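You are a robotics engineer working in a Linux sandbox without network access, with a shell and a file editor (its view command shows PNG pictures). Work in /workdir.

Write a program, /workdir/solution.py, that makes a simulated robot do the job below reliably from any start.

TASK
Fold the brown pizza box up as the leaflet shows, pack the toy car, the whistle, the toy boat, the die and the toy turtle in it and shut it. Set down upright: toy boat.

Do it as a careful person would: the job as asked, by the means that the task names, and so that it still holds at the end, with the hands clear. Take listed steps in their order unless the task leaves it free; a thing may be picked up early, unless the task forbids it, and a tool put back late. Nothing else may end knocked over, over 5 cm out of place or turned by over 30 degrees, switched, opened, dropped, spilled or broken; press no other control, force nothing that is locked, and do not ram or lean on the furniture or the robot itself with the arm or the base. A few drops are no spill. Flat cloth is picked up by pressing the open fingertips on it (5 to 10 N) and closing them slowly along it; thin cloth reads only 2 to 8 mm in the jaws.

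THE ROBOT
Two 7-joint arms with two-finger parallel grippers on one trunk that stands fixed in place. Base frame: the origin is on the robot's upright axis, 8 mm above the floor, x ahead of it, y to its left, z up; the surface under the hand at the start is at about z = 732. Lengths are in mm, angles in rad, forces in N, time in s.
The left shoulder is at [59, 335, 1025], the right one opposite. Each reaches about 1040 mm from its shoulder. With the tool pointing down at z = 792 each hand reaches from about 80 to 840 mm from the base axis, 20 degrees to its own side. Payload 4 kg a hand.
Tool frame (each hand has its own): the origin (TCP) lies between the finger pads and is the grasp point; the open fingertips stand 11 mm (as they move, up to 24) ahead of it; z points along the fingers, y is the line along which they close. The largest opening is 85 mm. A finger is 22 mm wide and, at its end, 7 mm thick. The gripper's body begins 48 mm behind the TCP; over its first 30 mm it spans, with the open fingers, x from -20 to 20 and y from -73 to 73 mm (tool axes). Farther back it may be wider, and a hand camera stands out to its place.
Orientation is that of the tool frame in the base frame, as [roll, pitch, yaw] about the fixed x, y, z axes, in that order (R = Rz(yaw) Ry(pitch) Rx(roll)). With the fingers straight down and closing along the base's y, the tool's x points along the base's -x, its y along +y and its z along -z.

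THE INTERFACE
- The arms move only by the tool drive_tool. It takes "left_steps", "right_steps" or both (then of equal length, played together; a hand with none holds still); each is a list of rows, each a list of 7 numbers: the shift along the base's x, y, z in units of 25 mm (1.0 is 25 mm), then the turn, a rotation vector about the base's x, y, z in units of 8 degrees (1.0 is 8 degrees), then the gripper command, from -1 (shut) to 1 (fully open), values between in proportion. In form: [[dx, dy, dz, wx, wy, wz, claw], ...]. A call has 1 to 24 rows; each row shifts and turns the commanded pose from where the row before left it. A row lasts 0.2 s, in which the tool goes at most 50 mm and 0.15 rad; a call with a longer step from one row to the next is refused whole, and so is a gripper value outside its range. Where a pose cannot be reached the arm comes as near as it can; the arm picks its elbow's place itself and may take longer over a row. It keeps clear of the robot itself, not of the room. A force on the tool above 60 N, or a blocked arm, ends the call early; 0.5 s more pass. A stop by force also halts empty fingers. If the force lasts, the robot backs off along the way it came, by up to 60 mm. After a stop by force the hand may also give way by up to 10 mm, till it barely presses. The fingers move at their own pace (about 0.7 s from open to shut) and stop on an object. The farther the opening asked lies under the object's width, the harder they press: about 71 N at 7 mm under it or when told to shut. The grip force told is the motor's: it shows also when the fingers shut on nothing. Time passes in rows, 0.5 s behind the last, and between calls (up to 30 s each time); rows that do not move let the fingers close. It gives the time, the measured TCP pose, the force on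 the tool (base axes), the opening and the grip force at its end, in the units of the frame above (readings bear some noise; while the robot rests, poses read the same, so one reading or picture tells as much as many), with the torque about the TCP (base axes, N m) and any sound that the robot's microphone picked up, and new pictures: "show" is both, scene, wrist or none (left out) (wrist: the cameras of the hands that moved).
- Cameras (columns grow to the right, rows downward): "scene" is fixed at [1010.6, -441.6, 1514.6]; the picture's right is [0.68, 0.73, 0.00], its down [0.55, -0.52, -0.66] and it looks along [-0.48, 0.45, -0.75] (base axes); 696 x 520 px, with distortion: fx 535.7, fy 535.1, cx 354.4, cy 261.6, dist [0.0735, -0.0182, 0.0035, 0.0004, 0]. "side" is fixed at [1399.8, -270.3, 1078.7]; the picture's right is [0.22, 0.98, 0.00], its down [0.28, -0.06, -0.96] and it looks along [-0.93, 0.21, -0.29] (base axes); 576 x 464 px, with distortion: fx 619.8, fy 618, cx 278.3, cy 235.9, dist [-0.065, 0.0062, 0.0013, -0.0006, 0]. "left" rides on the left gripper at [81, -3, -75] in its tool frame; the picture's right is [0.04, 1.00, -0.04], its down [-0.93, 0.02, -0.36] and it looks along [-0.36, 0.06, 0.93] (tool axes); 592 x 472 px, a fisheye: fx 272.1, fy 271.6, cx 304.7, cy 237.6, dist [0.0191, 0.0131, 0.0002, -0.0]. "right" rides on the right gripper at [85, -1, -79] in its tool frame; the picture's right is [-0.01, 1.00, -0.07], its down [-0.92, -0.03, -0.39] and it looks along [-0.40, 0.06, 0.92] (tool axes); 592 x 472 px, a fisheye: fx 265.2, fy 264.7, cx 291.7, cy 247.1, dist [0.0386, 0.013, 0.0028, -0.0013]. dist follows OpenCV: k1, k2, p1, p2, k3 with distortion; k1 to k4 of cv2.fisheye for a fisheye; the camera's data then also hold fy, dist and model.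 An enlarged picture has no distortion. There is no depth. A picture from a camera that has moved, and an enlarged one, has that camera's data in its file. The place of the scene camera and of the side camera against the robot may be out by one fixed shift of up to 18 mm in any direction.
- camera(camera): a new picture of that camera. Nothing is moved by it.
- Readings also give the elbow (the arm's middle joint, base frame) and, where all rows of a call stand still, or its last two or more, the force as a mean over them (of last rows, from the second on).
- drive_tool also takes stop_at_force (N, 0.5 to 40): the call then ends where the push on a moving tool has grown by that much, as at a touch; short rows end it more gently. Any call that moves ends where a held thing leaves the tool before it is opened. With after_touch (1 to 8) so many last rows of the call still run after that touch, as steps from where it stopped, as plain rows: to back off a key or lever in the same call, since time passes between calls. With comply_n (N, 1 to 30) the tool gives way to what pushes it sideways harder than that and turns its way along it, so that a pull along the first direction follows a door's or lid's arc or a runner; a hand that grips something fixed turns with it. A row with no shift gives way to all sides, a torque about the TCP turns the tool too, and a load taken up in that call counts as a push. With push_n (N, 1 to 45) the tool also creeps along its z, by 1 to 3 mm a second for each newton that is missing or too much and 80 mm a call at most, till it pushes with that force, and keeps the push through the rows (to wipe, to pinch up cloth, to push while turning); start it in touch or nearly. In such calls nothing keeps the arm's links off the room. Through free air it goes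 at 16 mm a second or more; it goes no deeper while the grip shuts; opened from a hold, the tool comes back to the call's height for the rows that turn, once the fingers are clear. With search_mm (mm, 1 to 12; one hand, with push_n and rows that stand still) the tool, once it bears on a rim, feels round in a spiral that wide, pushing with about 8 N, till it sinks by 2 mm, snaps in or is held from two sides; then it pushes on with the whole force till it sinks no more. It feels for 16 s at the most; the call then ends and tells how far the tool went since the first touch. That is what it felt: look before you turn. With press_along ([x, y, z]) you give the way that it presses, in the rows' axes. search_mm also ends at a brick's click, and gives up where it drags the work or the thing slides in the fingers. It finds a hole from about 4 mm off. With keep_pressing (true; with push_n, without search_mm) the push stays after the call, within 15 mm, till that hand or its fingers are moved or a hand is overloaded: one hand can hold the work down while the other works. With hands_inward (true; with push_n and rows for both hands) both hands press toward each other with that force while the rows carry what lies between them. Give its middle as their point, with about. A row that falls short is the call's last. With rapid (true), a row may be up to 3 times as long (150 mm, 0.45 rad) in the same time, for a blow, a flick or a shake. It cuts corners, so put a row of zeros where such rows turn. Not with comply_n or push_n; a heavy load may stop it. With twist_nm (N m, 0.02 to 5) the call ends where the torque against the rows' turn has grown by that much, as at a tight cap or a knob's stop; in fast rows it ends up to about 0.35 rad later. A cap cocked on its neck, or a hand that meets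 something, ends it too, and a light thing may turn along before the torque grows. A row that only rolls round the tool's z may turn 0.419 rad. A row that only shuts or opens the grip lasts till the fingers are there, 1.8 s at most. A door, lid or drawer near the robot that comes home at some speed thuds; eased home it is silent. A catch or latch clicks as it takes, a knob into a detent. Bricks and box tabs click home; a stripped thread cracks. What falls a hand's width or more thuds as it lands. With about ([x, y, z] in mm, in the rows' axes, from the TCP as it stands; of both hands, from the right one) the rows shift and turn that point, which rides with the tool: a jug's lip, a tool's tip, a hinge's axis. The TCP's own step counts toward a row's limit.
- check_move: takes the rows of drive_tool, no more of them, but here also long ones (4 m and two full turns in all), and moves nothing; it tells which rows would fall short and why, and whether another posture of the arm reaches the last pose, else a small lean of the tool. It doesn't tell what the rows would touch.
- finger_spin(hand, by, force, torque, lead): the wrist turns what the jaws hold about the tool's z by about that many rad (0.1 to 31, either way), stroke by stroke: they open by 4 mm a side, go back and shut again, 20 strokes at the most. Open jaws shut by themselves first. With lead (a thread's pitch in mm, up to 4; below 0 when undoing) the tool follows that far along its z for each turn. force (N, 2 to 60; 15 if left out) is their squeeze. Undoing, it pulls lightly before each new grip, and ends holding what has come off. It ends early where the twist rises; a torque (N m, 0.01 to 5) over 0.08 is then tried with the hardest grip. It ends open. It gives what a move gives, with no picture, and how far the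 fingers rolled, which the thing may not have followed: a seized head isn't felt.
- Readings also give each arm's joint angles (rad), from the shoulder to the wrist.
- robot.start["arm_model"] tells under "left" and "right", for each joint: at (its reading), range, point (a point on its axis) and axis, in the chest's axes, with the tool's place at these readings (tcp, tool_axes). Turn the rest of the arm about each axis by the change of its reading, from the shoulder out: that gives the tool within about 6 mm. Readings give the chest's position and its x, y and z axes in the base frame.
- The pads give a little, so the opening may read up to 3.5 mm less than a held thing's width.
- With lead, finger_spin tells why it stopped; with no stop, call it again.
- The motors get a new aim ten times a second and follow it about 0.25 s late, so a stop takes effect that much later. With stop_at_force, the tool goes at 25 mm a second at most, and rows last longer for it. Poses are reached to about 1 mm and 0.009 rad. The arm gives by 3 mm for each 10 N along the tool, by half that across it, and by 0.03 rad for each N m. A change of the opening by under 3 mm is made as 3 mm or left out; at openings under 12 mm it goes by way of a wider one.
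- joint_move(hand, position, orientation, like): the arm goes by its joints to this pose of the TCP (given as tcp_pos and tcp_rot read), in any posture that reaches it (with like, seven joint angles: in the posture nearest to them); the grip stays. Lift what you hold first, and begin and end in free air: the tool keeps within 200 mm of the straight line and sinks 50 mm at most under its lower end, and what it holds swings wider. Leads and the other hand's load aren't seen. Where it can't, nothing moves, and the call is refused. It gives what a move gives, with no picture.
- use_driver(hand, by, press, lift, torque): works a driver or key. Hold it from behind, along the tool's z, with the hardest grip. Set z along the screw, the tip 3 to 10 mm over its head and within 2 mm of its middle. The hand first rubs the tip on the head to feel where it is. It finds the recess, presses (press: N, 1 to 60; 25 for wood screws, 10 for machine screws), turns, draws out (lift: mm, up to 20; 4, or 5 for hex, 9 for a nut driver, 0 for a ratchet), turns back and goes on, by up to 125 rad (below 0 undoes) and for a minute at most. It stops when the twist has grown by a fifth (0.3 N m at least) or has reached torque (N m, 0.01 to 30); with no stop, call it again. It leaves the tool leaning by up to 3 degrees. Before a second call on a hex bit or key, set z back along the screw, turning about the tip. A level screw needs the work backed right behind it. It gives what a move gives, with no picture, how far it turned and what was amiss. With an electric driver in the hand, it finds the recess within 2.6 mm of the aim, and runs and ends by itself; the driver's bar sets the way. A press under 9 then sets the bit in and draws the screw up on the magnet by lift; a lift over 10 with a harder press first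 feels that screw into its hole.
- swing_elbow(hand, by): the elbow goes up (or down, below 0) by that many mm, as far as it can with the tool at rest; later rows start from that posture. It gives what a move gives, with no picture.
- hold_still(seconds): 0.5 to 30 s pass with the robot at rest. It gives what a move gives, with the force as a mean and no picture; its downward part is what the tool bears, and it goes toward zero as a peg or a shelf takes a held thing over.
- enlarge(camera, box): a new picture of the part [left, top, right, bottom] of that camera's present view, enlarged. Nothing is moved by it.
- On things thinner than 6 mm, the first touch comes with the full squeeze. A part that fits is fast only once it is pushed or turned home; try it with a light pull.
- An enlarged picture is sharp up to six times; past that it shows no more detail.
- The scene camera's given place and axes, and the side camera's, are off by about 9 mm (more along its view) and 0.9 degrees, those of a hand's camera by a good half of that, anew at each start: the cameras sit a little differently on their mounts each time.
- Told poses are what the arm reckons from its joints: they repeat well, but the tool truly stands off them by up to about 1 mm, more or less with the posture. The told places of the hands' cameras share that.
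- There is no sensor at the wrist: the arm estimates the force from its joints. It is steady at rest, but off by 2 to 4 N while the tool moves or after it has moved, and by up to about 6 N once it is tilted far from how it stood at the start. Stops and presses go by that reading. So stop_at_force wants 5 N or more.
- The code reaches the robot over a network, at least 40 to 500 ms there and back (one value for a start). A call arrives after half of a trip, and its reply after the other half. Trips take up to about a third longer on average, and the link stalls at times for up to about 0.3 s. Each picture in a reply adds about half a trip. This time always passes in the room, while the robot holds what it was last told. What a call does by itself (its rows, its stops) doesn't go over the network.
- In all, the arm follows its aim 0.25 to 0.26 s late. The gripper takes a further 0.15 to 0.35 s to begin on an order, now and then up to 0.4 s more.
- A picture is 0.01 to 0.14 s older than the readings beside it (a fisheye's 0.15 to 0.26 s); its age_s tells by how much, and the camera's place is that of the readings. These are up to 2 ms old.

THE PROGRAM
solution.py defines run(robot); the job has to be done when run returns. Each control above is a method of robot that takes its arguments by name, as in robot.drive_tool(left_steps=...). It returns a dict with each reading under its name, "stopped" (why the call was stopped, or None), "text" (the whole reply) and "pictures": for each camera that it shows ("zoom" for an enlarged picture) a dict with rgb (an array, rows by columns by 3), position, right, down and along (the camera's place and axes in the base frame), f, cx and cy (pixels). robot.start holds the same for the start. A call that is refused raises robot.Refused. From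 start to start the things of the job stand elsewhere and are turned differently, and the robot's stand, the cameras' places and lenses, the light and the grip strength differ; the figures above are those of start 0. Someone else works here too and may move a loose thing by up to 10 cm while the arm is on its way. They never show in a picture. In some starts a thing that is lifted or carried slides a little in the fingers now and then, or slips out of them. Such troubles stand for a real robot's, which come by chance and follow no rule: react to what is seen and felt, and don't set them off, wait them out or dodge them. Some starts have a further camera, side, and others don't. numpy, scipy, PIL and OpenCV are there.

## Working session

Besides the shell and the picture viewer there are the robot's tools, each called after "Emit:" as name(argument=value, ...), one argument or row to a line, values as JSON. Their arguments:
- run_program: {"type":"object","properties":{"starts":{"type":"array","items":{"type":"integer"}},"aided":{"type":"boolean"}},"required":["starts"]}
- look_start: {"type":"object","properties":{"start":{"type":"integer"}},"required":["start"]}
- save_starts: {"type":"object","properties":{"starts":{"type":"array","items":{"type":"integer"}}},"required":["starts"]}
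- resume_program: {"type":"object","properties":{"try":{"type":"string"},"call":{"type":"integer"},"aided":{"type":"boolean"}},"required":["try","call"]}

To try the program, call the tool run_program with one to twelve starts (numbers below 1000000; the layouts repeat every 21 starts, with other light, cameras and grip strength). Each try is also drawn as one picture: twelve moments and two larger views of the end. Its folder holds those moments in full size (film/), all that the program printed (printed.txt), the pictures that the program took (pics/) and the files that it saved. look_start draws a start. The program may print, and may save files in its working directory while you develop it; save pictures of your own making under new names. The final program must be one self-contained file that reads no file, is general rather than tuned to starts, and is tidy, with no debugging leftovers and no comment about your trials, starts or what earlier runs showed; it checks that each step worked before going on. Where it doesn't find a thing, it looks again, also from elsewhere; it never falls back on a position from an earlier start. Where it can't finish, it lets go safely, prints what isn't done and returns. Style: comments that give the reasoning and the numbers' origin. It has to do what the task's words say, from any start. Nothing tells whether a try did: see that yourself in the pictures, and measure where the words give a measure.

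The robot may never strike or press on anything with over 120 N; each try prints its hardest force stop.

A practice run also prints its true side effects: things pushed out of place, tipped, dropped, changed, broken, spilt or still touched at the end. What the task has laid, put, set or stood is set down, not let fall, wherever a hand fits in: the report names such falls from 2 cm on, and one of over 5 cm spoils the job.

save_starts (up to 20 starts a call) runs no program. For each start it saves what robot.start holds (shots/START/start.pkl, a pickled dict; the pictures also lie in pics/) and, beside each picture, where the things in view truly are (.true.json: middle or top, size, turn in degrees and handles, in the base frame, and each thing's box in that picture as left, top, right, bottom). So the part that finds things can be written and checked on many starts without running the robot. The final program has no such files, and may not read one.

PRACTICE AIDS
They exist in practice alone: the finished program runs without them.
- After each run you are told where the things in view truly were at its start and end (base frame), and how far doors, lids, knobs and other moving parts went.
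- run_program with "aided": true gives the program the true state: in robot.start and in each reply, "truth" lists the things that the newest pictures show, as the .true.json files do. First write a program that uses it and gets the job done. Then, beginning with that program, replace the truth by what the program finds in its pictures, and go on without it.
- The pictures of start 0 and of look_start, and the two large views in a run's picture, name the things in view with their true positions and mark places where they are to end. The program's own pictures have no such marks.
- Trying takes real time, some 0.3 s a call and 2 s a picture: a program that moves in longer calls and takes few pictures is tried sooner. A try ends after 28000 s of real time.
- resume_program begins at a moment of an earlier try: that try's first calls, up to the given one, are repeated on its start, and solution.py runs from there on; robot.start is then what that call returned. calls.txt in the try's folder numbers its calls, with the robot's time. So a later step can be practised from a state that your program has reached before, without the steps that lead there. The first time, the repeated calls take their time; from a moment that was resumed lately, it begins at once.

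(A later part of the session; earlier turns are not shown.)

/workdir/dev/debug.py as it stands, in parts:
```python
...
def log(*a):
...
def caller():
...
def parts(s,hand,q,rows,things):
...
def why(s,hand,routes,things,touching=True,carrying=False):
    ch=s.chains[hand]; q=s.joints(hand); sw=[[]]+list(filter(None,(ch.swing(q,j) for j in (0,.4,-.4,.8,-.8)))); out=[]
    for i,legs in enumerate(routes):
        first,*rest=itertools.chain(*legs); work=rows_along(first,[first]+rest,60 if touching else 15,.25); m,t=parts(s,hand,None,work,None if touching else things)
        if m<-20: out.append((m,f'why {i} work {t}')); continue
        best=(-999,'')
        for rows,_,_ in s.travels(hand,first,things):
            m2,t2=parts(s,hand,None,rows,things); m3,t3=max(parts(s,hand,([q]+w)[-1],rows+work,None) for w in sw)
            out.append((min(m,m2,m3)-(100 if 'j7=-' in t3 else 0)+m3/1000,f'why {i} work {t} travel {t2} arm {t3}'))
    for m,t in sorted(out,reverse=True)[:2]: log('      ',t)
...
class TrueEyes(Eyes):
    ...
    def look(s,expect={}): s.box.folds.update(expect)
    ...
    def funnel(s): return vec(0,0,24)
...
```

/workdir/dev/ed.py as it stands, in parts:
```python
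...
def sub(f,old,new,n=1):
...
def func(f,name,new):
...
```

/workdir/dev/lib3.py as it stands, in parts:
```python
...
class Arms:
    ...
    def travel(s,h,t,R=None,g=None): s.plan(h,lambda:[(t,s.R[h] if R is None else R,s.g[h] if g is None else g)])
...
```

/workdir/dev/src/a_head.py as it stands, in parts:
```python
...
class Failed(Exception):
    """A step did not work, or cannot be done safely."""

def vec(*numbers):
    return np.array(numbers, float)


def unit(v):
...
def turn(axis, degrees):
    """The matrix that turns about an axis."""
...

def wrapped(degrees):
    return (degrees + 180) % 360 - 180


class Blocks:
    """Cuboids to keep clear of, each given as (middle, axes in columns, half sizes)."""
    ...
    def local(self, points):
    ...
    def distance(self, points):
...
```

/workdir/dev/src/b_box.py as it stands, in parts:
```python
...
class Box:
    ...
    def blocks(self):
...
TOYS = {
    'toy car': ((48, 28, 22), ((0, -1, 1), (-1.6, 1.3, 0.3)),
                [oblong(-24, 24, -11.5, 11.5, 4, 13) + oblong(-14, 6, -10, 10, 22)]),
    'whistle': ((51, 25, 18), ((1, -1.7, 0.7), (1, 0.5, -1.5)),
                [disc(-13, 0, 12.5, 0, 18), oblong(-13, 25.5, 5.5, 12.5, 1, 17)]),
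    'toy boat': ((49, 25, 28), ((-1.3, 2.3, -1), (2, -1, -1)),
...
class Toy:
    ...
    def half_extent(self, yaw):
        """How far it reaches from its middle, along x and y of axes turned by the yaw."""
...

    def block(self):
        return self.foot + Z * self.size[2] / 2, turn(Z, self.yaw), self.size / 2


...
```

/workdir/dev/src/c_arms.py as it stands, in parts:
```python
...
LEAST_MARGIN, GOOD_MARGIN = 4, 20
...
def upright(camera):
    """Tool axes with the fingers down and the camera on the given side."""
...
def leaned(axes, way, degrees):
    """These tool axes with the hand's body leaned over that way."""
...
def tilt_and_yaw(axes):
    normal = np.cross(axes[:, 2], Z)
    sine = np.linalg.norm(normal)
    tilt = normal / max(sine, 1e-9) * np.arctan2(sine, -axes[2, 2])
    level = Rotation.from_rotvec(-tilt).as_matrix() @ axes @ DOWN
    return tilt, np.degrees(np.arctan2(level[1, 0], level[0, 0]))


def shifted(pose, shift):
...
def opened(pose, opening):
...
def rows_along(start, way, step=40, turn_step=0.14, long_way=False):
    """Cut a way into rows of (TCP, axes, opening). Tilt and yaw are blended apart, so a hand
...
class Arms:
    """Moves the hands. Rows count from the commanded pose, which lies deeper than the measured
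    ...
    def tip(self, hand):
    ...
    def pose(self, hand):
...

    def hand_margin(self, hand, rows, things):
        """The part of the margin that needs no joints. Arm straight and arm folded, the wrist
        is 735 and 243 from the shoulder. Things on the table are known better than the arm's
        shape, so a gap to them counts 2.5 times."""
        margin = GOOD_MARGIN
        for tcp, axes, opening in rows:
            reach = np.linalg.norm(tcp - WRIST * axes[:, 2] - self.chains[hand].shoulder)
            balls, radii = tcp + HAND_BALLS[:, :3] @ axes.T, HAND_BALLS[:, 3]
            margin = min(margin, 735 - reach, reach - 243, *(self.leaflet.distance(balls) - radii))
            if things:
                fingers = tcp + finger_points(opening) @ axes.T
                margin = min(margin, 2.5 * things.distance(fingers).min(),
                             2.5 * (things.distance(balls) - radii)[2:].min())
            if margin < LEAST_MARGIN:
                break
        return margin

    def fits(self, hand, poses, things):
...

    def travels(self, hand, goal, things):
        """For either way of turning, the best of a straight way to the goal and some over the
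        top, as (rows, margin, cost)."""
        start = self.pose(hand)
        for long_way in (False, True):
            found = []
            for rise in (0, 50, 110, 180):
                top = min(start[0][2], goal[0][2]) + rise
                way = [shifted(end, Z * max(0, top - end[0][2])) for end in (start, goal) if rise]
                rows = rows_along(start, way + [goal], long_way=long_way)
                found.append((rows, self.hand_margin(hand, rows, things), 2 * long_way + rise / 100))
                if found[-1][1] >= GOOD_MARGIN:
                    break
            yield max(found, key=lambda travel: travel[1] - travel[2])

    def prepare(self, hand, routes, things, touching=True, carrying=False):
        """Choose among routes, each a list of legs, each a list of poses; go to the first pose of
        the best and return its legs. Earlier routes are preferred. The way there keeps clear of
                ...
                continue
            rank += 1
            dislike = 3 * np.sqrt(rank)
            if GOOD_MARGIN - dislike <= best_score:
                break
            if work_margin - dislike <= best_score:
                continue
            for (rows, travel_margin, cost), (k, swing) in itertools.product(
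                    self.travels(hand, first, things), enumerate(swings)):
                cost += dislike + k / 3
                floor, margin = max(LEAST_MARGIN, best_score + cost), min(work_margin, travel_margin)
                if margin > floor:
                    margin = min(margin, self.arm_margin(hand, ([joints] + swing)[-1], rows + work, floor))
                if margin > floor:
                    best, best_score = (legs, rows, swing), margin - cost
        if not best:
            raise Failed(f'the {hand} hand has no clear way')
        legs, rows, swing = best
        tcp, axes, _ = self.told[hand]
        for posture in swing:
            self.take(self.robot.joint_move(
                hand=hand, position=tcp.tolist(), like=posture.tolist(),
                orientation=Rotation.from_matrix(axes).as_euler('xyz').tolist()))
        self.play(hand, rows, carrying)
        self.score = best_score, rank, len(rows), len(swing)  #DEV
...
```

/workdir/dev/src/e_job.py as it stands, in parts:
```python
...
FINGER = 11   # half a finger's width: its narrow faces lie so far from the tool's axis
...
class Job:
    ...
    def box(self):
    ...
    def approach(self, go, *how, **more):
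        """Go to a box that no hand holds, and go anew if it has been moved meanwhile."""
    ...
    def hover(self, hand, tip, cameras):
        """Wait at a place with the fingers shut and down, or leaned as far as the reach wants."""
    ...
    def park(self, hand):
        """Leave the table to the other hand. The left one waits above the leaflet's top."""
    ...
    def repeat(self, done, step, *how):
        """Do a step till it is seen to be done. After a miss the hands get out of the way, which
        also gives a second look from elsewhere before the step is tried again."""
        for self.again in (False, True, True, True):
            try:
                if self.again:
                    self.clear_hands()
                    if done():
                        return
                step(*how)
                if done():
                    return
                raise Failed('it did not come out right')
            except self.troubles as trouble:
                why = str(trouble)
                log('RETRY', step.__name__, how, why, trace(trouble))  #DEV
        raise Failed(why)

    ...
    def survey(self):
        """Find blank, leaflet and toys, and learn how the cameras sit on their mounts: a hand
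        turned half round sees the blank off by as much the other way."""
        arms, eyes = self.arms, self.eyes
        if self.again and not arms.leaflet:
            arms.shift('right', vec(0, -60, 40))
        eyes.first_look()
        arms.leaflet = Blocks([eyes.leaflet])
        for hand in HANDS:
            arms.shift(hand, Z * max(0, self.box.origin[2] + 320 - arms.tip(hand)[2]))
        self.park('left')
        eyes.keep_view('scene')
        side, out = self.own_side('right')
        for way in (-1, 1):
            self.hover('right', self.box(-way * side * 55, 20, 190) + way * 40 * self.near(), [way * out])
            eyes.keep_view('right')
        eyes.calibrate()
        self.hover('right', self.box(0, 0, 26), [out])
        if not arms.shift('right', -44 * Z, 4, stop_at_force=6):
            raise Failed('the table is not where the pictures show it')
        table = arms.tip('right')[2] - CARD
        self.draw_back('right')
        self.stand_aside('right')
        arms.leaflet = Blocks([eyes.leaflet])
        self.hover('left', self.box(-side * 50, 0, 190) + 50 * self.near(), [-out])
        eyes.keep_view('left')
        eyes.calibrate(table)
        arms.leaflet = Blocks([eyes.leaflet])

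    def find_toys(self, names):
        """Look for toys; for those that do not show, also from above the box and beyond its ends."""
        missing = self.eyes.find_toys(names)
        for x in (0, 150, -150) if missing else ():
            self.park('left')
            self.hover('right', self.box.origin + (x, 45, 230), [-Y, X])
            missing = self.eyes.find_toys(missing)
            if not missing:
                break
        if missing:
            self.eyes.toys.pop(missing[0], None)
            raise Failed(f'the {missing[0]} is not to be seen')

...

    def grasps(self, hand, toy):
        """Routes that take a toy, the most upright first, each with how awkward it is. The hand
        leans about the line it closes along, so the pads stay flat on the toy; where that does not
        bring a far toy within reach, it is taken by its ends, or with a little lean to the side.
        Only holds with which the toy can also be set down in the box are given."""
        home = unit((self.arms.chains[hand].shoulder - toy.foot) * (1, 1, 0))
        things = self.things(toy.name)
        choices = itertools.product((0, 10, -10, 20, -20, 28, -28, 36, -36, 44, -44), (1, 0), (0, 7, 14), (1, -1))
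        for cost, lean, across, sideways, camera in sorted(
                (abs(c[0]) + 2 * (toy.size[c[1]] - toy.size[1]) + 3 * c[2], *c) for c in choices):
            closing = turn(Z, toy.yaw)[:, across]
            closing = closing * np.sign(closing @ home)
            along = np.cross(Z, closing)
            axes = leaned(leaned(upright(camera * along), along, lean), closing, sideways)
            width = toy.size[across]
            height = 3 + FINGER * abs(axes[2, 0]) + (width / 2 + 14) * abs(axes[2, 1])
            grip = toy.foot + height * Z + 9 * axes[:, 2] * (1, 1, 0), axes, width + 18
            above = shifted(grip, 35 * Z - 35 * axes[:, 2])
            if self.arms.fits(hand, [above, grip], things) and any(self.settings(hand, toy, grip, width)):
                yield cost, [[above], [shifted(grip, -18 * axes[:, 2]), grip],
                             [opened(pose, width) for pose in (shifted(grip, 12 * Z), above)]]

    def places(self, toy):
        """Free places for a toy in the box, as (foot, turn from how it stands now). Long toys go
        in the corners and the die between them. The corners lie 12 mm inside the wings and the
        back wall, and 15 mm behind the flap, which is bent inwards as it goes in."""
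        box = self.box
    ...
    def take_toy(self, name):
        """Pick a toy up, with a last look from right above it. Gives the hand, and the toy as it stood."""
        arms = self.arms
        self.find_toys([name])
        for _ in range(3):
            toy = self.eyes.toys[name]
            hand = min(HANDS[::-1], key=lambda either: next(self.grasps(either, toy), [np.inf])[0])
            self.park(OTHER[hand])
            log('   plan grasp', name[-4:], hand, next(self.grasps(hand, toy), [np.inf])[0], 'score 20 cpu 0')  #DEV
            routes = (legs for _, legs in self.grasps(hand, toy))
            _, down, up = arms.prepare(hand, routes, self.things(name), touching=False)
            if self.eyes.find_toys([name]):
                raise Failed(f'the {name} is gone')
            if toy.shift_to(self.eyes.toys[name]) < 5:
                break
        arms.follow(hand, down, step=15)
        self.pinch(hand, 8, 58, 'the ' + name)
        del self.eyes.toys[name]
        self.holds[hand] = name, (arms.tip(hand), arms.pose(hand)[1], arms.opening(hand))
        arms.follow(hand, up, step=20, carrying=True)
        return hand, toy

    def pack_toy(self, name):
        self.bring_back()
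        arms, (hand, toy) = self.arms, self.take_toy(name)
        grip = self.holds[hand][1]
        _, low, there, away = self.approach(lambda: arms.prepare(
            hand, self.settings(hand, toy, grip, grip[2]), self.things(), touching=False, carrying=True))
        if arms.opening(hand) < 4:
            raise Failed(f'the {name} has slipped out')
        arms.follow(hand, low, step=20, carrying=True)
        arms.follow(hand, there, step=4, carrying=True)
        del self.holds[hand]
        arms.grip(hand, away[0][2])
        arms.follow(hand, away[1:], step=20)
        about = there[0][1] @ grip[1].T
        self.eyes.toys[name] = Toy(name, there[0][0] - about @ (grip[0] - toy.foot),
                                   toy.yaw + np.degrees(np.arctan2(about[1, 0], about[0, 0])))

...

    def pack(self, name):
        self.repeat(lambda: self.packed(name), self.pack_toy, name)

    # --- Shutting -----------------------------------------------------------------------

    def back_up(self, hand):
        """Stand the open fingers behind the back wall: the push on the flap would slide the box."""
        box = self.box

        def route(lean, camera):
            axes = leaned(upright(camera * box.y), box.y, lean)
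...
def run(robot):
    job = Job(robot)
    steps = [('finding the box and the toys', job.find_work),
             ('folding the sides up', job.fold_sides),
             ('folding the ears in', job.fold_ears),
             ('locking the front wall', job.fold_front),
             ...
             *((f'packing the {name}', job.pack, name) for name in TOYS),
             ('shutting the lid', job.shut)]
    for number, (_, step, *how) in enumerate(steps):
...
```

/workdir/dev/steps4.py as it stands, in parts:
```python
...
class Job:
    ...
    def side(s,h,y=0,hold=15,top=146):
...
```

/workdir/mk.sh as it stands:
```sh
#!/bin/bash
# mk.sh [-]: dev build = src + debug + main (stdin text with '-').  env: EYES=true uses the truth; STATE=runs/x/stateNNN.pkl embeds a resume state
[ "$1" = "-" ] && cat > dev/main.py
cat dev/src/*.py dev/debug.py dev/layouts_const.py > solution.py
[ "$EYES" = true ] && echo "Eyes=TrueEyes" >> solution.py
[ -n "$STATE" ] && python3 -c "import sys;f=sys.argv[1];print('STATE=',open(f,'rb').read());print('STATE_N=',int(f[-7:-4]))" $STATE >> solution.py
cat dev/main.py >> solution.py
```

```bash
cd /workdir/dev && python3 - <<'E'
from ed import *
sub('b','''    def block(self):
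        return self.foot + Z''','''    def gripped(self, axes):
        """The toy once pads with these tool axes have turned it square to them."""
        return Toy(self.name, self.foot, self.yaw + wrapped(4 * (heading(axes[:, 1]) - self.yaw)) / 4)

    def block(self):
        return self.foot + Z''')
sub('a','''def wrapped(degrees):''','''def heading(way):
    return np.degrees(np.arctan2(way[1], way[0]))


def wrapped(degrees):''')
sub('c','''    return tilt, np.degrees(np.arctan2(level[1, 0], level[0, 0]))''','''    return tilt, heading(level[:, 0])''')
func('c','travels','''
    def travels(self, hand, goal, things):
        """For either way of turning, the best of a straight way to the goal and some over the
        top, as (rows, margin, cost). The hand rises upright or, from under the lid, along itself."""
        start = self.pose(hand)
        for long_way in (False, True):
            found = []
            for rise, slant in ((0, 0), (50, 0), (110, 0), (180, 0), (110, 1), (180, 1)):
                top = min(start[0][2], goal[0][2]) + rise
                way = [shifted(end, (Z - end[1][:, 2] * (slant, slant, 0)) * max(0, top - end[0][2]))
                       for end in (start, goal) if rise]
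                rows = rows_along(start, way + [goal], long_way=long_way)
                found.append((rows, self.hand_margin(hand, rows, things), 2 * long_way + rise / 100))
                if found[-1][1] >= GOOD_MARGIN:
                    break
            yield max(found, key=lambda travel: travel[1] - travel[2])
''')
func('e','grasps','''
    def grasps(self, hand, toy):
        """Routes that take a toy, each with how awkward it is, the least first. The hand leans
        about the line it closes along, so the pads stay flat on the toy. Where that does not bring
        it within reach, the toy is taken askew, by its ends, or with a little lean to the side. A
        hold with which it cannot be set down in the box counts as 40 degrees more of lean."""
        home = unit((self.arms.chains[hand].shoulder - toy.foot) * (1, 1, 0))
        things = self.things(toy.name)
        choices = itertools.product((0, 10, -10, 20, -20, 28, -28, 36, -36, 44, -44), (0, 20, -20),
                                    (1, 0), (0, 7, 14), (0, 1), (1, -1))
        for cost, lean, skew, across, sideways, indirect, camera in sorted(
                (abs(c[0]) + abs(c[1]) + 2 * (toy.size[c[2]] - toy.size[1]) + 3 * c[3] + 40 * c[4], *c)
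                for c in choices):
            closing = turn(Z, toy.yaw + skew)[:, across]
            closing = closing * np.sign(closing @ home)
            along = np.cross(Z, closing)
            axes = leaned(leaned(upright(camera * along), along, lean), closing, sideways)
            width = toy.size[across]
            height = 3 + FINGER * abs(axes[2, 0]) + (width / 2 + 14) * abs(axes[2, 1])
            grip = toy.foot + height * Z + 9 * axes[:, 2] * (1, 1, 0), axes, width + 18 + abs(skew) / 3
            above = shifted(grip, 35 * Z - 35 * axes[:, 2])
            if self.arms.fits(hand, [above, grip], things) and (
                    indirect or any(self.settings(hand, toy.gripped(axes), opened(grip, width), self.places))):
                yield cost, [[above], [shifted(grip, -18 * axes[:, 2]), grip],
                             [opened(pose, width) for pose in (shifted(grip, 12 * Z), above)]]
''')
func('e','settings','''
    def stopovers(self, toy):
        """Free places on the table between a toy and the box, where it can be taken more upright."""
        others = Blocks(self.box.blocks() + [other.block() for other in self.eyes.toys.values()])
        for part in np.arange(0.3, 0.9, 0.05):
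            foot = self.box.origin + part * (toy.foot - self.box.origin)
            if others.distance(foot + np.outer((10, 60, 110), Z)).min() > 55:
                yield foot, 0

    def settings(self, hand, toy, grip, places):
        """Routes that set a held toy down at these places, as level as it stood on the table."""
        things = self.things(toy.name)
        for foot, spin in places(toy):
            about = turn(Z, spin)
            there = foot + 0.5 * Z + about @ (grip[0] - toy.foot), about @ grip[1], grip[2]
            free = opened(there, grip[2] + 9)
            if self.arms.fits(hand, [shifted(free, 62 * Z), free], things):
                yield [[shifted(there, 62 * Z)], [shifted(there, 12 * Z)], [there], [free, shifted(free, 62 * Z)]]
''')
sub('e','''        return hand, toy

''','''        return hand, toy.gripped(arms.pose(hand)[1])

''')
sub('e','''        _, low, there, away = self.approach(lambda: arms.prepare(
            hand, self.settings(hand, toy, grip, grip[2]), self.things(), touching=False, carrying=True))
''','''
        def carry(places):
            return arms.prepare(hand, self.settings(hand, toy, grip, places), self.things(),
                                touching=False, carrying=True)

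        try:
            _, low, there, away = self.approach(carry, self.places)
        except NoWay:
            _, low, there, away = carry(self.stopovers)
''')
sub('e','''                                   toy.yaw + np.degrees(np.arctan2(about[1, 0], about[0, 0])))''','''                                   toy.yaw + heading(about[:, 0]))''')
sub('a','''def vec(''','''class NoWay(Failed):
    """An arm has no clear way to where it is wanted."""


def vec(''')
sub('c',"raise Failed(f'the {hand} hand has no clear way')","raise NoWay(f'the {hand} hand has no clear way')")
E
cd ..; export OMP_NUM_THREADS=1; EYES=true ./mk.sh; time python3 dev/fake.py; for i in $(seq 0 20); do echo $i $(grep "plan grasp" /tmp/fake$i/log.txt | awk '{print $3,substr($4,1,1),int($5)}'); done
```

```text
0 559s 235 calls cpu 4 ok
    RETRY pack_toy ('die',) it did not come out right | FAILED carry<pack_toy right the
1 537s 230 calls cpu 4 ok | 
2 545s 228 calls cpu 5 ok | 
3 534s 220 calls cpu 3 ok | 
4 542s 224 calls cpu 3 ok | 
5 541s 227 calls cpu 4 ok | pinch_wing<square_wing right 8
6 543s 225 calls cpu 4 ok | 
7 545s 231 calls cpu 3 ok | 
8 554s 233 calls cpu 4 ok | carry<pack_toy right 8
9 541s 223 calls cpu 4 ok | 
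10 574s 248 calls cpu 6 ok
    RETRY pack_toy ('toy turtle',) it did not come out right | pinch_wing<square_wing right 8; FAILED carry<pack_toy right the
11 546s 233 calls cpu 4 ok | 
12 564s 235 calls cpu 5 ok | 
13 530s 222 calls cpu 4 ok | take_toy<pack_toy right 8
14 556s 228 calls cpu 5 ok | 
15 533s 222 calls cpu 4 ok | 
16 530s 222 calls cpu 2 ok | 
17 561s 241 calls cpu 5 ok
    RETRY pack_toy ('die',) it did not come out right | FAILED carry<pack_toy right the
18 545s 222 calls cpu 4 ok | 
19 483s 200 calls cpu 3 ok
    why 0 work far=17@0 /12 travel ball2=-26@3 fing=0@0 far=17@20 /21 arm j6=16@32 elb=18@27 /33
    why 0 work far=17@0 /12 travel far=-52@33 /38 arm j7=-34@18 /50
    RETRY pack_toy ('toy car',) the right hand has no clear way pack_toy:1855 > carry:1849 | FAILED carry<pack_toy right the; FAILED carry<pack_toy right the
20 540s 230 calls cpu 4 ok | 
0 car r 0 stle r 0 boat r 36 die r 56 die r 10 rtle r 10
1 car l 0 stle r 0 boat r 0 die r 0 rtle r 56
2 car r 0 stle r 0 boat l 0 die r 0 rtle l 10
3 car r 0 stle l 0 boat r 44 die r 0 rtle l 10
4 car r 0 stle r 10 boat r 0 die l 10 rtle l 10
5 car r 0 stle r 0 boat r 0 die r 20 rtle r 10
6 car l 0 stle l 36 boat r 0 die r 0 rtle l 41
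7 car r 0 stle r 10 boat r 0 die r 0 rtle l 49
8 car r 0 stle r 28 boat l 10 die r 10 rtle r 0
9 car r 0 stle r 10 boat l 0 die r 36 rtle r 49
10 car r 0 stle r 21 boat r 20 die r 10 rtle r 92 rtle r 28
11 car r 31 stle r 0 boat r 20 die r 20 rtle r 0
12 car r 10 stle r 85 boat r 0 die l 44 rtle r 0
13 car r 0 stle r 28 boat l 76 die l 0 rtle l 57
14 car r 0 stle r 28 boat l 0 die l 0 rtle r 0
15 car l 20 stle l 0 boat r 0 die r 10 rtle l 57
16 car r 0 stle r 20 boat l 10 die l 0 rtle l 0
17 car l 56 stle r 0 boat r 20 die r 64 die r 0 rtle r 0
18 car l 20 stle r 20 boat r 36 die l 0 rtle r 0
19 car r 28
20 car r 0 stle r 20 boat r 0 die l 0 rtle l 56
real	1m5.955s
user	2m0.459s
sys	0m0.318s
```

```bash
cd /workdir; export OMP_NUM_THREADS=1; EYES=true ./mk.sh - <<'E'
_hm=Arms.hand_margin
def hm(s,hand,rows,things):
    m=_hm(s,hand,rows,things)
    if sys._getframe(1).f_code.co_name=='travels' and 'carry' in caller() and hm.n<12:
        hm.n+=1; L=sys._getframe(1).f_locals; log('DBG',L['rise'],L['slant'],L['start'][0],L['start'][1][:,2],L['goal'][0],L['goal'][1][:,2],parts(s,hand,None,rows,things))
    return m
hm.n=0; Arms.hand_margin=hm
E
python3 dev/fake.py 19 >/dev/null; grep -B3 DBG /tmp/fake19/log.txt | cut -c1-200; : > dev/main.py
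```

```text
  [168] take_toy<pack_toy r [ 38.5 255.2   8.2] err [ 0. -0.  0.] F [ 0.  0. 30.] oF [ 0.  0. 30.] g 46.0 [ 0.6  0.9 -0.8  2.3  1.4  1.1  0. ]
  [169] pinch<take_toy r [ 38.5 255.2   8.2] err [ 0. -0.  0.] F [ 0.  0. 30.] oF [ 0.  0. 30.] g 0 [ 0.6  0.9 -0.8  2.3  1.4  1.1  0. ]
  [170] take_toy<pack_toy r [ 48.1 268.4  73.9] err [-0.  -0.1 -0.1] F [ 0.  0. 30.] oF [ 0.  0. 30.] g 26.0 [ 0.5  0.8 -1.   2.2  1.2  1.2  0.2]
DBG 0 0 [ 306.1 -118.8  809.1] [ 0.4 -0.3 -0.9] [ 600.5 -197.   808.9] [-0.5 -0.  -0.9] (-26, 'ball2=-26@3 fing=0@0 far=17@20 /21')
DBG 50 0 [ 306.1 -118.8  809.1] [ 0.4 -0.3 -0.9] [ 600.5 -197.   808.9] [-0.5 -0.  -0.9] (0, 'fing=0@2 far=10@22 /25')
DBG 110 0 [ 306.1 -118.8  809.1] [ 0.4 -0.3 -0.9] [ 600.5 -197.   808.9] [-0.5 -0.  -0.9] (-3, 'far=-3@23 /27')
DBG 180 0 [ 306.1 -118.8  809.1] [ 0.4 -0.3 -0.9] [ 600.5 -197.   808.9] [-0.5 -0.  -0.9] (-24, 'far=-24@25 /31')
DBG 110 1 [ 306.1 -118.8  809.1] [ 0.4 -0.3 -0.9] [ 600.5 -197.   808.9] [-0.5 -0.  -0.9] (-52, 'far=-52@24 /29')
DBG 180 1 [ 306.1 -118.8  809.1] [ 0.4 -0.3 -0.9] [ 600.5 -197.   808.9] [-0.5 -0.  -0.9] (-102, 'far=-102@25 /31')
DBG 0 0 [ 306.1 -118.8  809.1] [ 0.4 -0.3 -0.9] [ 600.5 -197.   808.9] [-0.5 -0.  -0.9] (-28, 'ball2=-28@5 fing=0@3 ball7=15@10 /30')
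DBG 50 0 [ 306.1 -118.8  809.1] [ 0.4 -0.3 -0.9] [ 600.5 -197.   808.9] [-0.5 -0.  -0.9] (0, 'fing=0@3 far=10@31 /34')
DBG 110 0 [ 306.1 -118.8  809.1] [ 0.4 -0.3 -0.9] [ 600.5 -197.   808.9] [-0.5 -0.  -0.9] (-3, 'far=-3@32 /36')
DBG 180 0 [ 306.1 -118.8  809.1] [ 0.4 -0.3 -0.9] [ 600.5 -197.   808.9] [-0.5 -0.  -0.9] (-24, 'far=-24@34 /40')
DBG 110 1 [ 306.1 -118.8  809.1] [ 0.4 -0.3 -0.9] [ 600.5 -197.   808.9] [-0.5 -0.  -0.9] (-52, 'far=-52@33 /38')
DBG 180 1 [ 306.1 -118.8  809.1] [ 0.4 -0.3 -0.9] [ 600.5 -197.   808.9] [-0.5 -0.  -0.9] (-102, 'far=-102@34 /40')
```

```bash
cd /workdir/dev && python3 - <<'E'
from ed import *
func('c','travels','''
    def travels(self, hand, goal, things):
        """For either way of turning, the best of a straight way to the goal and some that rise at
        their ends, as (rows, margin, cost)."""
        ends = self.pose(hand), goal
        low = min(tip[2] for tip, _, _ in ends)
        for long_way in (False, True):
            found = []
            for rises in ((), (50, 50), (110, 110), (180, 180), (150, 50), (50, 150)):
                way = [shifted(end, Z * max(0, low + rise - end[0][2])) for end, rise in zip(ends, rises)]
                rows = rows_along(ends[0], way + [goal], long_way=long_way)
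                found.append((rows, self.hand_margin(hand, rows, things), 2 * long_way + sum(rises) / 200))
                if found[-1][1] >= GOOD_MARGIN:
                    break
            yield max(found, key=lambda travel: travel[1] - travel[2])
''')
func('e','stopovers','''
    def stopovers(self, toy):
        """Free places near the box, where a toy can be taken more upright. The table surely
        reaches from the box to the toy and to the leaflet."""
        others = Blocks(self.box.blocks() + [other.block() for other in self.eyes.toys.values()])
        for end, part in itertools.product((toy.foot, self.eyes.leaflet_foot), np.arange(0.3, 0.9, 0.05)):
            foot = self.box.origin + part * (end - self.box.origin)
            if others.distance(foot + np.outer((10, 60, 110), Z)).min() > 55:
                yield from ((foot, spin) for spin in (0, 45, -45))
''')
E
cd ..; export OMP_NUM_THREADS=1; EYES=true ./mk.sh; time python3 dev/fake.py | grep -vE "ok \| $"; for i in 19; do echo $i $(grep "plan grasp" /tmp/fake$i/log.txt | awk '{print $3,substr($4,1,1),int($5)}'); done
```

```text
0 559s 235 calls cpu 4 ok
    RETRY pack_toy ('die',) it did not come out right | FAILED carry<pack_toy right the
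5 541s 227 calls cpu 4 ok | pinch_wing<square_wing right 8
8 554s 233 calls cpu 3 ok | carry<pack_toy right 8
10 581s 252 calls cpu 5 ok
    RETRY pack_toy ('toy turtle',) it did not come out right | pinch_wing<square_wing right 8; FAILED carry<pack_toy right the
13 530s 222 calls cpu 4 ok | take_toy<pack_toy right 8
17 561s 241 calls cpu 4 ok
    RETRY pack_toy ('die',) it did not come out right | FAILED carry<pack_toy right the
19 548s 234 calls cpu 4 ok | carry<pack_toy right 2
19 car r 28 stle r 0 boat r 44 die r 10 rtle r 0
real	0m57.144s
user	1m50.970s
sys	0m0.251s
```

```bash
cd /workdir/dev && python3 - <<'E'
from ed import *
sub('c','''    def hand_margin(self, hand, rows, things):''','''    def hand_margin(self, hand, rows, things, carrying=False):''')
sub('c','''        shape, so a gap to them counts 2.5 times."""''','''        shape, so a gap to them counts 2.5 times. A toy that is carried reaches 26 from the tips."""''')
sub('c','''            if margin < LEAST_MARGIN:
                break
        return margin
''','''            if carrying:
                margin = min(margin, 2.5 * (things.distance(tcp[None] + 24 * axes[:, 2])[0] - 26))
            if margin < LEAST_MARGIN:
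                break
        return margin
''')
sub('c','def travels(self, hand, goal, things):','def travels(self, hand, goal, things, carrying):')
sub('c','''                found.append((rows, self.hand_margin(hand, rows, things), 2 * long_way + sum(rises) / 200))
                if found[-1][1] >= GOOD_MARGIN:
''','''                margin = self.hand_margin(hand, rows, things, carrying)
                found.append((rows, margin, 2 * long_way + sum(rises) / 200))
                if margin >= GOOD_MARGIN:
''')
sub('c','self.travels(hand, first, things), enumerate','self.travels(hand, first, things, carrying), enumerate')
sub('debug.py','s.travels(hand,first,things)','s.travels(hand,first,things,carrying)')
sub('e','''    def find_toys(self, names):
''','''    def look_down(self, x=0):
        self.park('left')
        self.hover('right', self.box.origin + (x, 45, 230), [-Y, X])

    def find_toys(self, names):
''')
sub('e','''            self.park('left')
            self.hover('right', self.box.origin + (x, 45, 230), [-Y, X])
            missing =''','''            self.look_down(x)
            missing =''')
func('e','packed','''
    def lies_right(self, toy):
        """Whether a toy is in the box, clear of where wings and flap go in, and the boat upright:
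        its funnel is 24 mm up, and half that when it lies on its side."""
        reach = abs(self.box.local(toy.foot)[:2] - (0, 7)) + toy.half_extent(self.box.yaw)
        log('   packed', toy.name, reach)  #DEV
        return (reach < (74, 72)).all() and (toy.name != 'toy boat' or self.eyes.funnel()[2] > 18)

    def unpacked(self, names):
        self.eyes.look()
        self.find_toys(names)
        return [name for name in names if not self.lies_right(self.eyes.toys[name])]
''')
func('e','pack','''
    def pack(self, name):
        self.repeat(lambda: not self.unpacked([name]), self.pack_toy, name)

    def check_packing(self):
        """Setting one toy down may have nudged another."""
        self.look_down()
        for name in self.unpacked(TOYS):
            self.pack(name)
''')
sub('e',"""             ('shutting the lid', job.shut)]""","""             ('checking what is packed', job.check_packing),
             ('shutting the lid', job.shut)]""")
sub('e',"for self.again in (False, True, True, True):","for self.again in [False] + 4 * [True]:")
E
cd ..; export OMP_NUM_THREADS=1; EYES=true ./mk.sh; time python3 dev/fake.py | grep -vE "ok \| $"; ./mk.sh
```

```text
0 565s 236 calls cpu 4 ok
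    RETRY pack_toy ('die',) it did not come out right | FAILED carry<pack_toy right the
1 543s 231 calls cpu 3 ok | carry<pack_toy right 7
5 548s 229 calls cpu 4 ok | pinch_wing<square_wing right 8; carry<pack_toy right 8
6 553s 226 calls cpu 4 ok | carry<pack_toy left 7
8 561s 235 calls cpu 3 ok | carry<pack_toy right 8
9 536s 224 calls cpu 4 ok | carry<pack_toy right 8
10 589s 254 calls cpu 6 ok
    RETRY pack_toy ('toy turtle',) it did not come out right | pinch_wing<square_wing right 8; FAILED carry<pack_toy right the
13 542s 226 calls cpu 4 ok | take_toy<pack_toy right 8
17 555s 233 calls cpu 6 ok | carry<pack_toy right 7; take_toy<pack_toy right 8; take_toy<pack_toy right 8
19 554s 235 calls cpu 4 ok | carry<pack_toy right 2
20 551s 232 calls cpu 4 ok | carry<pack_toy right 8
real	0m59.518s
user	1m56.995s
sys	0m0.206s
```

Emit:
run_program(
  starts=[105,115,122,124],
  aided=true,
)

```text
start 105: the program ran to its end; ended at 883 s after 547 calls; force stops 0; side effects: none; picture: runs/038_start105/film.png
truly, at the start (base frame, mm): brown pizza box middle [591.0, -122.0, 734.0], turned -78.0 degrees; toy car middle [408.0, 23.0, 744.0], turned -171.0 degrees; brown pizza box inside top [593.0, -121.0, 735.0], turned -78.0 degrees; whistle middle [519.0, 70.0, 741.0], turned 77.0 degrees; toy boat middle [868.0, 29.0, 747.0], turned -173.0 degrees; die middle [858.0, 90.0, 744.0], turned -82.0 degrees; toy turtle middle [662.0, 74.0, 742.0], turned 25.0 degrees; box leaflet middle [669.0, 223.0, 865.0], turned -2.0 degrees; brown pizza box right front ear middle [510.0, -242.0, 734.0], turned to -0.0 degrees (shut 90.0, open 0.0); brown pizza box right side middle [612.0, -222.0, 734.0], turned to 0.0 degrees (shut 90.0, open 0.0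); brown pizza box front wall middle [491.0, -142.0, 734.0], turned to -0.0 degrees (shut 90.0, open 0.0); brown pizza box wall top middle [468.0, -147.0, 734.0], turned to 0.0 degrees (shut 90.0, open 0.0); brown pizza box inner wall middle [445.0, -152.0, 734.0], turned to 0.0 degrees (shut 90.0, open 0.0); folded orange t-shirt middle [537.0, 466.0, 763.0], turned 89.0 degrees; folded orange t-shirt middle [527.0, 462.0, 742.0], turned 87.0 degrees; brown pizza box right back ear middle [712.0, -201.0, 734.0], turned to 0.0 degrees (shut 90.0, open 0.0)
truly, at the end (base frame, mm): brown pizza box middle [580.0, -135.0, 734.0], turned 94.0 degrees; toy car middle [535.0, -102.0, 747.0], turned -176.0 degrees; brown pizza box inside top [578.0, -135.0, 735.0], turned 94.0 degrees; whistle middle [603.0, -86.0, 744.0], turned -174.0 degrees; toy boat middle [535.0, -181.0, 750.0], turned 94.0 degrees; die middle [619.0, -129.0, 747.0], turned -86.0 degrees; toy turtle middle [617.0, -179.0, 745.0], turned 6.0 degrees; brown pizza box left back ear middle [505.0, -198.0, 754.0], turned to 89.3 degrees (shut 90.0, open 0.0); box leaflet middle [669.0, 223.0, 865.0], turned -2.0 degrees; brown pizza box left side middle [585.0, -216.0, 754.0], turned to 89.8 degrees (shut 90.0, open 0.0); brown pizza box left lid wing middle [580.0, -210.0, 757.0], turned to 95.7 degrees (shut 90.0, open 0.0); brown pizza box back wall middle [497.0, -140.0, 754.0], turned to 87.0 degrees (shut 90.0, open 0.0); folded orange t-shirt middle [537.0, 466.0, 763.0], turned 89.0 degrees; brown pizza box lid middle [573.0, -135.0, 773.0], turned to 94.5 degrees (shut 90.0, open 0.0); folded orange t-shirt middle [527.0, 462.0, 742.0], turned 87.0 degrees; brown pizza box left front ear middle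 [662.0, -185.0, 754.0], turned to 89.5 degrees (shut 90.0, open 0.0)
truly, parts that move: brown pizza box right front ear turns from 90 (shut) to 0 (open) degrees: -0 at the start, -16.9 to 151.4 on the way, 89.5 at the end; brown pizza box right side turns from 90 (shut) to 0 (open) degrees: 0 at the start, 0 to 141.9 on the way, 88.7 at the end; brown pizza box front wall turns from 90 (shut) to 0 (open) degrees: -0 at the start, -0 to 90.5 on the way, 89.3 at the end; brown pizza box wall top turns from 90 (shut) to 0 (open) degrees: 0 at the start, 0 to 93.6 on the way, 82 at the end; brown pizza box inner wall turns from 90 (shut) to 0 (open) degrees: 0 at the start, 0 to 99.9 on the way, 96.9 at the end; brown pizza box right back ear turns from 90 (shut) to 0 (open) degrees: 0 at the start, -16.8 to 158.9 on the way, 89.8 at the end; brown pizza box left front ear turns from 90 (shut) to 0 (open) degrees: -0 at the start, -9.6 to 147.3 on the way, 89.5 at the end; brown pizza box back wall turns from 90 (shut) to 0 (open) degrees: -0 at the start, -0 to 90.6 on the way, 87 at the end

start 115: the program ran to its end; ended at 823 s after 500 calls; force stops 0; side effects: none; picture: runs/038_start115/film.png
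truly, at the start (base frame, mm): brown pizza box middle [637.0, -211.0, 736.0], turned 103.0 degrees; toy car middle [413.0, -14.0, 746.0], turned -70.0 degrees; brown pizza box inside top [635.0, -212.0, 738.0], turned 103.0 degrees; whistle middle [531.0, -14.0, 744.0], turned -16.0 degrees; toy boat middle [631.0, -26.0, 749.0], turned -1.0 degrees; die middle [758.0, -35.0, 747.0], turned 21.0 degrees; toy turtle middle [905.0, -86.0, 745.0], turned -125.0 degrees; brown pizza box left back ear middle [561.0, -334.0, 736.0], turned to 0.0 degrees (shut 90.0, open 0.0); brown pizza box left lid wing middle [461.0, -348.0, 736.0], turned to 0.0 degrees (shut 90.0, open 0.0); brown pizza box back wall middle [537.0, -235.0, 736.0], turned to -0.0 degrees (shut 90.0, open 0.0); brown pizza box lid middle [443.0, -257.0, 736.0], turned to 0.0 degrees (shut 90.0, open 0.0); brown pizza box left side middle [660.0, -311.0, 736.0], turned to 0.0 degrees (shut 90.0, open 0.0); box leaflet middle [660.0, 106.0, 868.0], turned -4.0 degrees; brown pizza box lid flap middle [353.0, -278.0, 736.0], turned to 0.0 degrees (shut 90.0, open 0.0); brown pizza box right back ear middle [515.0, -135.0, 736.0], turned to 0.0 degrees (shut 90.0, open 0.0); brown pizza box right lid wing middle [419.0, -167.0, 736.0], turned to 0.0 degrees (shut 90.0, open 0.0)
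truly, at the end (base frame, mm): brown pizza box middle [561.0, -237.0, 736.0], turned 90.0 degrees; toy car middle [516.0, -199.0, 749.0], turned -1.0 degrees; brown pizza box inside top [559.0, -237.0, 738.0], turned 90.0 degrees; whistle middle [601.0, -198.0, 747.0], turned -92.0 degrees; toy boat middle [631.0, -26.0, 749.0], turned -1.0 degrees; die middle [758.0, -35.0, 747.0], turned 21.0 degrees; toy turtle middle [905.0, -86.0, 745.0], turned -125.0 degrees; brown pizza box left lid wing middle [397.0, -316.0, 825.0], turned to 83.8 degrees (shut 90.0, open 0.0); box leaflet middle [660.0, 106.0, 868.0], turned -4.0 degrees; brown pizza box left side middle [561.0, -319.0, 757.0], turned to 88.7 degrees (shut 90.0, open 0.0); brown pizza box left back ear middle [483.0, -296.0, 757.0], turned to 90.1 degrees (shut 90.0, open 0.0); brown pizza box lid flap middle [336.0, -237.0, 876.0], turned to 70.7 degrees (shut 90.0, open 0.0); brown pizza box right lid wing middle [397.0, -159.0, 825.0], turned to 84.2 degrees (shut 90.0, open 0.0); brown pizza box lid middle [389.0, -237.0, 812.0], turned to 0.1 degrees (shut 90.0, open 0.0); folded orange t-shirt middle [537.0, 355.0, 766.0], turned 87.0 degrees; brown pizza box left front ear middle [639.0, -294.0, 758.0], turned to 89.5 degrees (shut 90.0, open 0.0)
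truly, parts that move: brown pizza box left back ear turns from 90 (shut) to 0 (open) degrees: 0 at the start, -19.6 to 158.7 on the way, 90.1 at the end; brown pizza box left lid wing turns from 90 (shut) to 0 (open) degrees: 0 at the start, -0.4 to 143.2 on the way, 83.8 at the end; brown pizza box back wall turns from 90 (shut) to 0 (open) degrees: -0 at the start, -0.2 to 39.8 on the way, 39.7 at the end; brown pizza box lid turns from 90 (shut) to 0 (open) degrees: 0 at the start, -1.3 to 6.7 on the way, 0.1 at the end; brown pizza box left side turns from 90 (shut) to 0 (open) degrees: 0 at the start, 0 to 142.9 on the way, 88.7 at the end; brown pizza box lid flap turns from 90 (shut) to 0 (open) degrees: 0 at the start, -0.6 to 124.8 on the way, 70.7 at the end; brown pizza box right back ear turns from 90 (shut) to 0 (open) degrees: 0 at the start, -12.2 to 156.6 on the way, 89.3 at the end; brown pizza box right lid wing turns from 90 (shut) to 0 (open) degrees: 0 at the start, 0 to 144.1 on the way, 84.2 at the end
Stopped, as the whistle is not to be seen. Not done: packing the whistle; packing the toy boat; packing the die; packing the toy turtle; checking what is packed; shutting the lid

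start 122: the program ran to its end; ended at 956 s after 565 calls; force stops 0; side effects: none; picture: runs/038_start122/film.png
truly, at the start (base frame, mm): brown pizza box middle [543.0, -174.0, 733.0], turned -97.0 degrees; toy car middle [883.0, 11.0, 742.0], turned -35.0 degrees; brown pizza box inside top [545.0, -174.0, 734.0], turned -97.0 degrees; whistle middle [445.0, 34.0, 740.0], turned 130.0 degrees; toy boat middle [801.0, 19.0, 746.0], turned -142.0 degrees; die middle [924.0, -46.0, 743.0], turned -117.0 degrees; toy turtle middle [330.0, 36.0, 742.0], turned 79.0 degrees; brown pizza box right side middle [530.0, -275.0, 733.0], turned to 0.0 degrees (shut 90.0, open 0.0); box leaflet middle [723.0, 194.0, 864.0], turned 1.0 degrees; brown pizza box right back ear middle [631.0, -288.0, 733.0], turned to 0.0 degrees (shut 90.0, open 0.0); brown pizza box right front ear middle [427.0, -262.0, 733.0], turned to -0.0 degrees (shut 90.0, open 0.0); brown pizza box front wall middle [441.0, -161.0, 733.0], turned to -0.0 degrees (shut 90.0, open 0.0); brown pizza box back wall middle [644.0, -187.0, 733.0], turned to -0.0 degrees (shut 90.0, open 0.0); brown pizza box wall top middle [418.0, -158.0, 733.0], turned to 0.0 degrees (shut 90.0, open 0.0); brown pizza box right lid wing middle [732.0, -291.0, 733.0], turned to 0.0 degrees (shut 90.0, open 0.0); brown pizza box inner wall middle [394.0, -155.0, 733.0], turned to 0.0 degrees (shut 90.0, open 0.0)
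truly, at the end (base frame, mm): brown pizza box middle [568.0, -187.0, 733.0], turned 91.0 degrees; toy car middle [597.0, -158.0, 745.0], turned 1.0 degrees; brown pizza box inside top [567.0, -187.0, 734.0], turned 91.0 degrees; whistle middle [527.0, -148.0, 743.0], turned -180.0 degrees; toy boat middle [528.0, -227.0, 749.0], turned 180.0 degrees; die middle [510.0, -194.0, 746.0], turned 91.0 degrees; toy turtle middle [603.0, -224.0, 745.0], turned -1.0 degrees; brown pizza box left back ear middle [491.0, -246.0, 753.0], turned to 89.3 degrees (shut 90.0, open 0.0); brown pizza box left side middle [570.0, -268.0, 753.0], turned to 89.7 degrees (shut 90.0, open 0.0); brown pizza box left lid wing middle [565.0, -262.0, 757.0], turned to 95.3 degrees (shut 90.0, open 0.0); folded orange t-shirt middle [480.0, 425.0, 762.0], turned 93.0 degrees; box leaflet middle [723.0, 194.0, 864.0], turned 1.0 degrees; brown pizza box back wall middle [486.0, -188.0, 753.0], turned to 87.3 degrees (shut 90.0, open 0.0); brown pizza box lid middle [561.0, -187.0, 772.0], turned to 93.8 degrees (shut 90.0, open 0.0); folded orange t-shirt middle [470.0, 421.0, 741.0], turned 90.0 degrees; brown pizza box left front ear middle [648.0, -241.0, 753.0], turned to 89.5 degrees (shut 90.0, open 0.0)
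truly, parts that move: brown pizza box right side turns from 90 (shut) to 0 (open) degrees: 0 at the start, 0 to 146.4 on the way, 89.1 at the end; brown pizza box right back ear turns from 90 (shut) to 0 (open) degrees: 0 at the start, -27.9 to 156.9 on the way, 89.7 at the end; brown pizza box right front ear turns from 90 (shut) to 0 (open) degrees: -0 at the start, -27.9 to 150.5 on the way, 89.5 at the end; brown pizza box front wall turns from 90 (shut) to 0 (open) degrees: -0 at the start, -0 to 90.6 on the way, 89.3 at the end; brown pizza box back wall turns from 90 (shut) to 0 (open) degrees: -0 at the start, -1.4 to 90.5 on the way, 87.3 at the end; brown pizza box wall top turns from 90 (shut) to 0 (open) degrees: 0 at the start, 0 to 90.3 on the way, 81.4 at the end; brown pizza box right lid wing turns from 90 (shut) to 0 (open) degrees: 0 at the start, -0.2 to 149 on the way, 87.5 at the end; brown pizza box inner wall turns from 90 (shut) to 0 (open) degrees: 0 at the start, 0 to 110.4 on the way, 97.5 at the end

start 124: the program ran to its end; ended at 922 s after 570 calls; force stops 0; side effects: none; picture: runs/038_start124/film.png
truly, at the start (base frame, mm): brown pizza box middle [574.0, -157.0, 737.0], turned -107.0 degrees; toy car middle [316.0, -126.0, 747.0], turned -36.0 degrees; brown pizza box inside top [576.0, -157.0, 738.0], turned -107.0 degrees; whistle middle [500.0, 39.0, 744.0], turned -100.0 degrees; toy boat middle [820.0, 5.0, 750.0], turned 75.0 degrees; die middle [717.0, 36.0, 747.0], turned -127.0 degrees; toy turtle middle [625.0, 6.0, 745.0], turned 122.0 degrees; box leaflet middle [579.0, 181.0, 868.0], turned -4.0 degrees; brown pizza box left front ear middle [504.0, -29.0, 737.0], turned to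 -0.0 degrees (shut 90.0, open 0.0); brown pizza box left side middle [604.0, -59.0, 737.0], turned to 0.0 degrees (shut 90.0, open 0.0); brown pizza box right front ear middle [445.0, -224.0, 737.0], turned to -0.0 degrees (shut 90.0, open 0.0); brown pizza box right side middle [544.0, -255.0, 737.0], turned to 0.0 degrees (shut 90.0, open 0.0); brown pizza box front wall middle [476.0, -127.0, 737.0], turned to -0.0 degrees (shut 90.0, open 0.0); brown pizza box wall top middle [453.0, -120.0, 737.0], turned to 0.0 degrees (shut 90.0, open 0.0); brown pizza box inner wall middle [431.0, -113.0, 737.0], turned to 0.0 degrees (shut 90.0, open 0.0); brown pizza box right back ear middle [641.0, -284.0, 737.0], turned to 0.0 degrees (shut 90.0, open 0.0)
truly, at the end (base frame, mm): brown pizza box middle [579.0, -162.0, 737.0], turned 91.0 degrees; toy car middle [609.0, -193.0, 750.0], turned -179.0 degrees; brown pizza box inside top [577.0, -162.0, 738.0], turned 91.0 degrees; whistle middle [537.0, -120.0, 747.0], turned -1.0 degrees; toy boat middle [604.0, -127.0, 753.0], turned 8.0 degrees; die middle [569.0, -161.0, 750.0], turned -89.0 degrees; toy turtle middle [533.0, -201.0, 748.0], turned 180.0 degrees; box leaflet middle [579.0, 181.0, 868.0], turned -4.0 degrees; brown pizza box left back ear middle [502.0, -222.0, 757.0], turned to 89.3 degrees (shut 90.0, open 0.0); brown pizza box left side middle [581.0, -243.0, 757.0], turned to 89.7 degrees (shut 90.0, open 0.0); brown pizza box left lid wing middle [576.0, -238.0, 760.0], turned to 93.9 degrees (shut 90.0, open 0.0); folded orange t-shirt middle [463.0, 424.0, 766.0], turned 89.0 degrees; folded orange t-shirt middle [452.0, 420.0, 745.0], turned 87.0 degrees; brown pizza box back wall middle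 [497.0, -164.0, 757.0], turned to 87.0 degrees (shut 90.0, open 0.0); brown pizza box lid middle [572.0, -162.0, 776.0], turned to 94.4 degrees (shut 90.0, open 0.0); brown pizza box left front ear middle [659.0, -216.0, 757.0], turned to 89.5 degrees (shut 90.0, open 0.0)
truly, parts that move: brown pizza box left front ear turns from 90 (shut) to 0 (open) degrees: -0 at the start, -9.5 to 151.5 on the way, 89.5 at the end; brown pizza box left side turns from 90 (shut) to 0 (open) degrees: 0 at the start, 0 to 138.8 on the way, 89.7 at the end; brown pizza box right front ear turns from 90 (shut) to 0 (open) degrees: -0 at the start, -21.7 to 148.8 on the way, 89.5 at the end; brown pizza box right side turns from 90 (shut) to 0 (open) degrees: 0 at the start, 0 to 143.7 on the way, 88.8 at the end; brown pizza box front wall turns from 90 (shut) to 0 (open) degrees: -0 at the start, -0 to 90.7 on the way, 89.3 at the end; brown pizza box wall top turns from 90 (shut) to 0 (open) degrees: 0 at the start, 0 to 89.4 on the way, 81.6 at the end; brown pizza box inner wall turns from 90 (shut) to 0 (open) degrees: 0 at the start, 0 to 109.4 on the way, 97.3 at the end; brown pizza box right back ear turns from 90 (shut) to 0 (open) degrees: 0 at the start, -21.6 to 157.1 on the way, 89.6 at the end
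```

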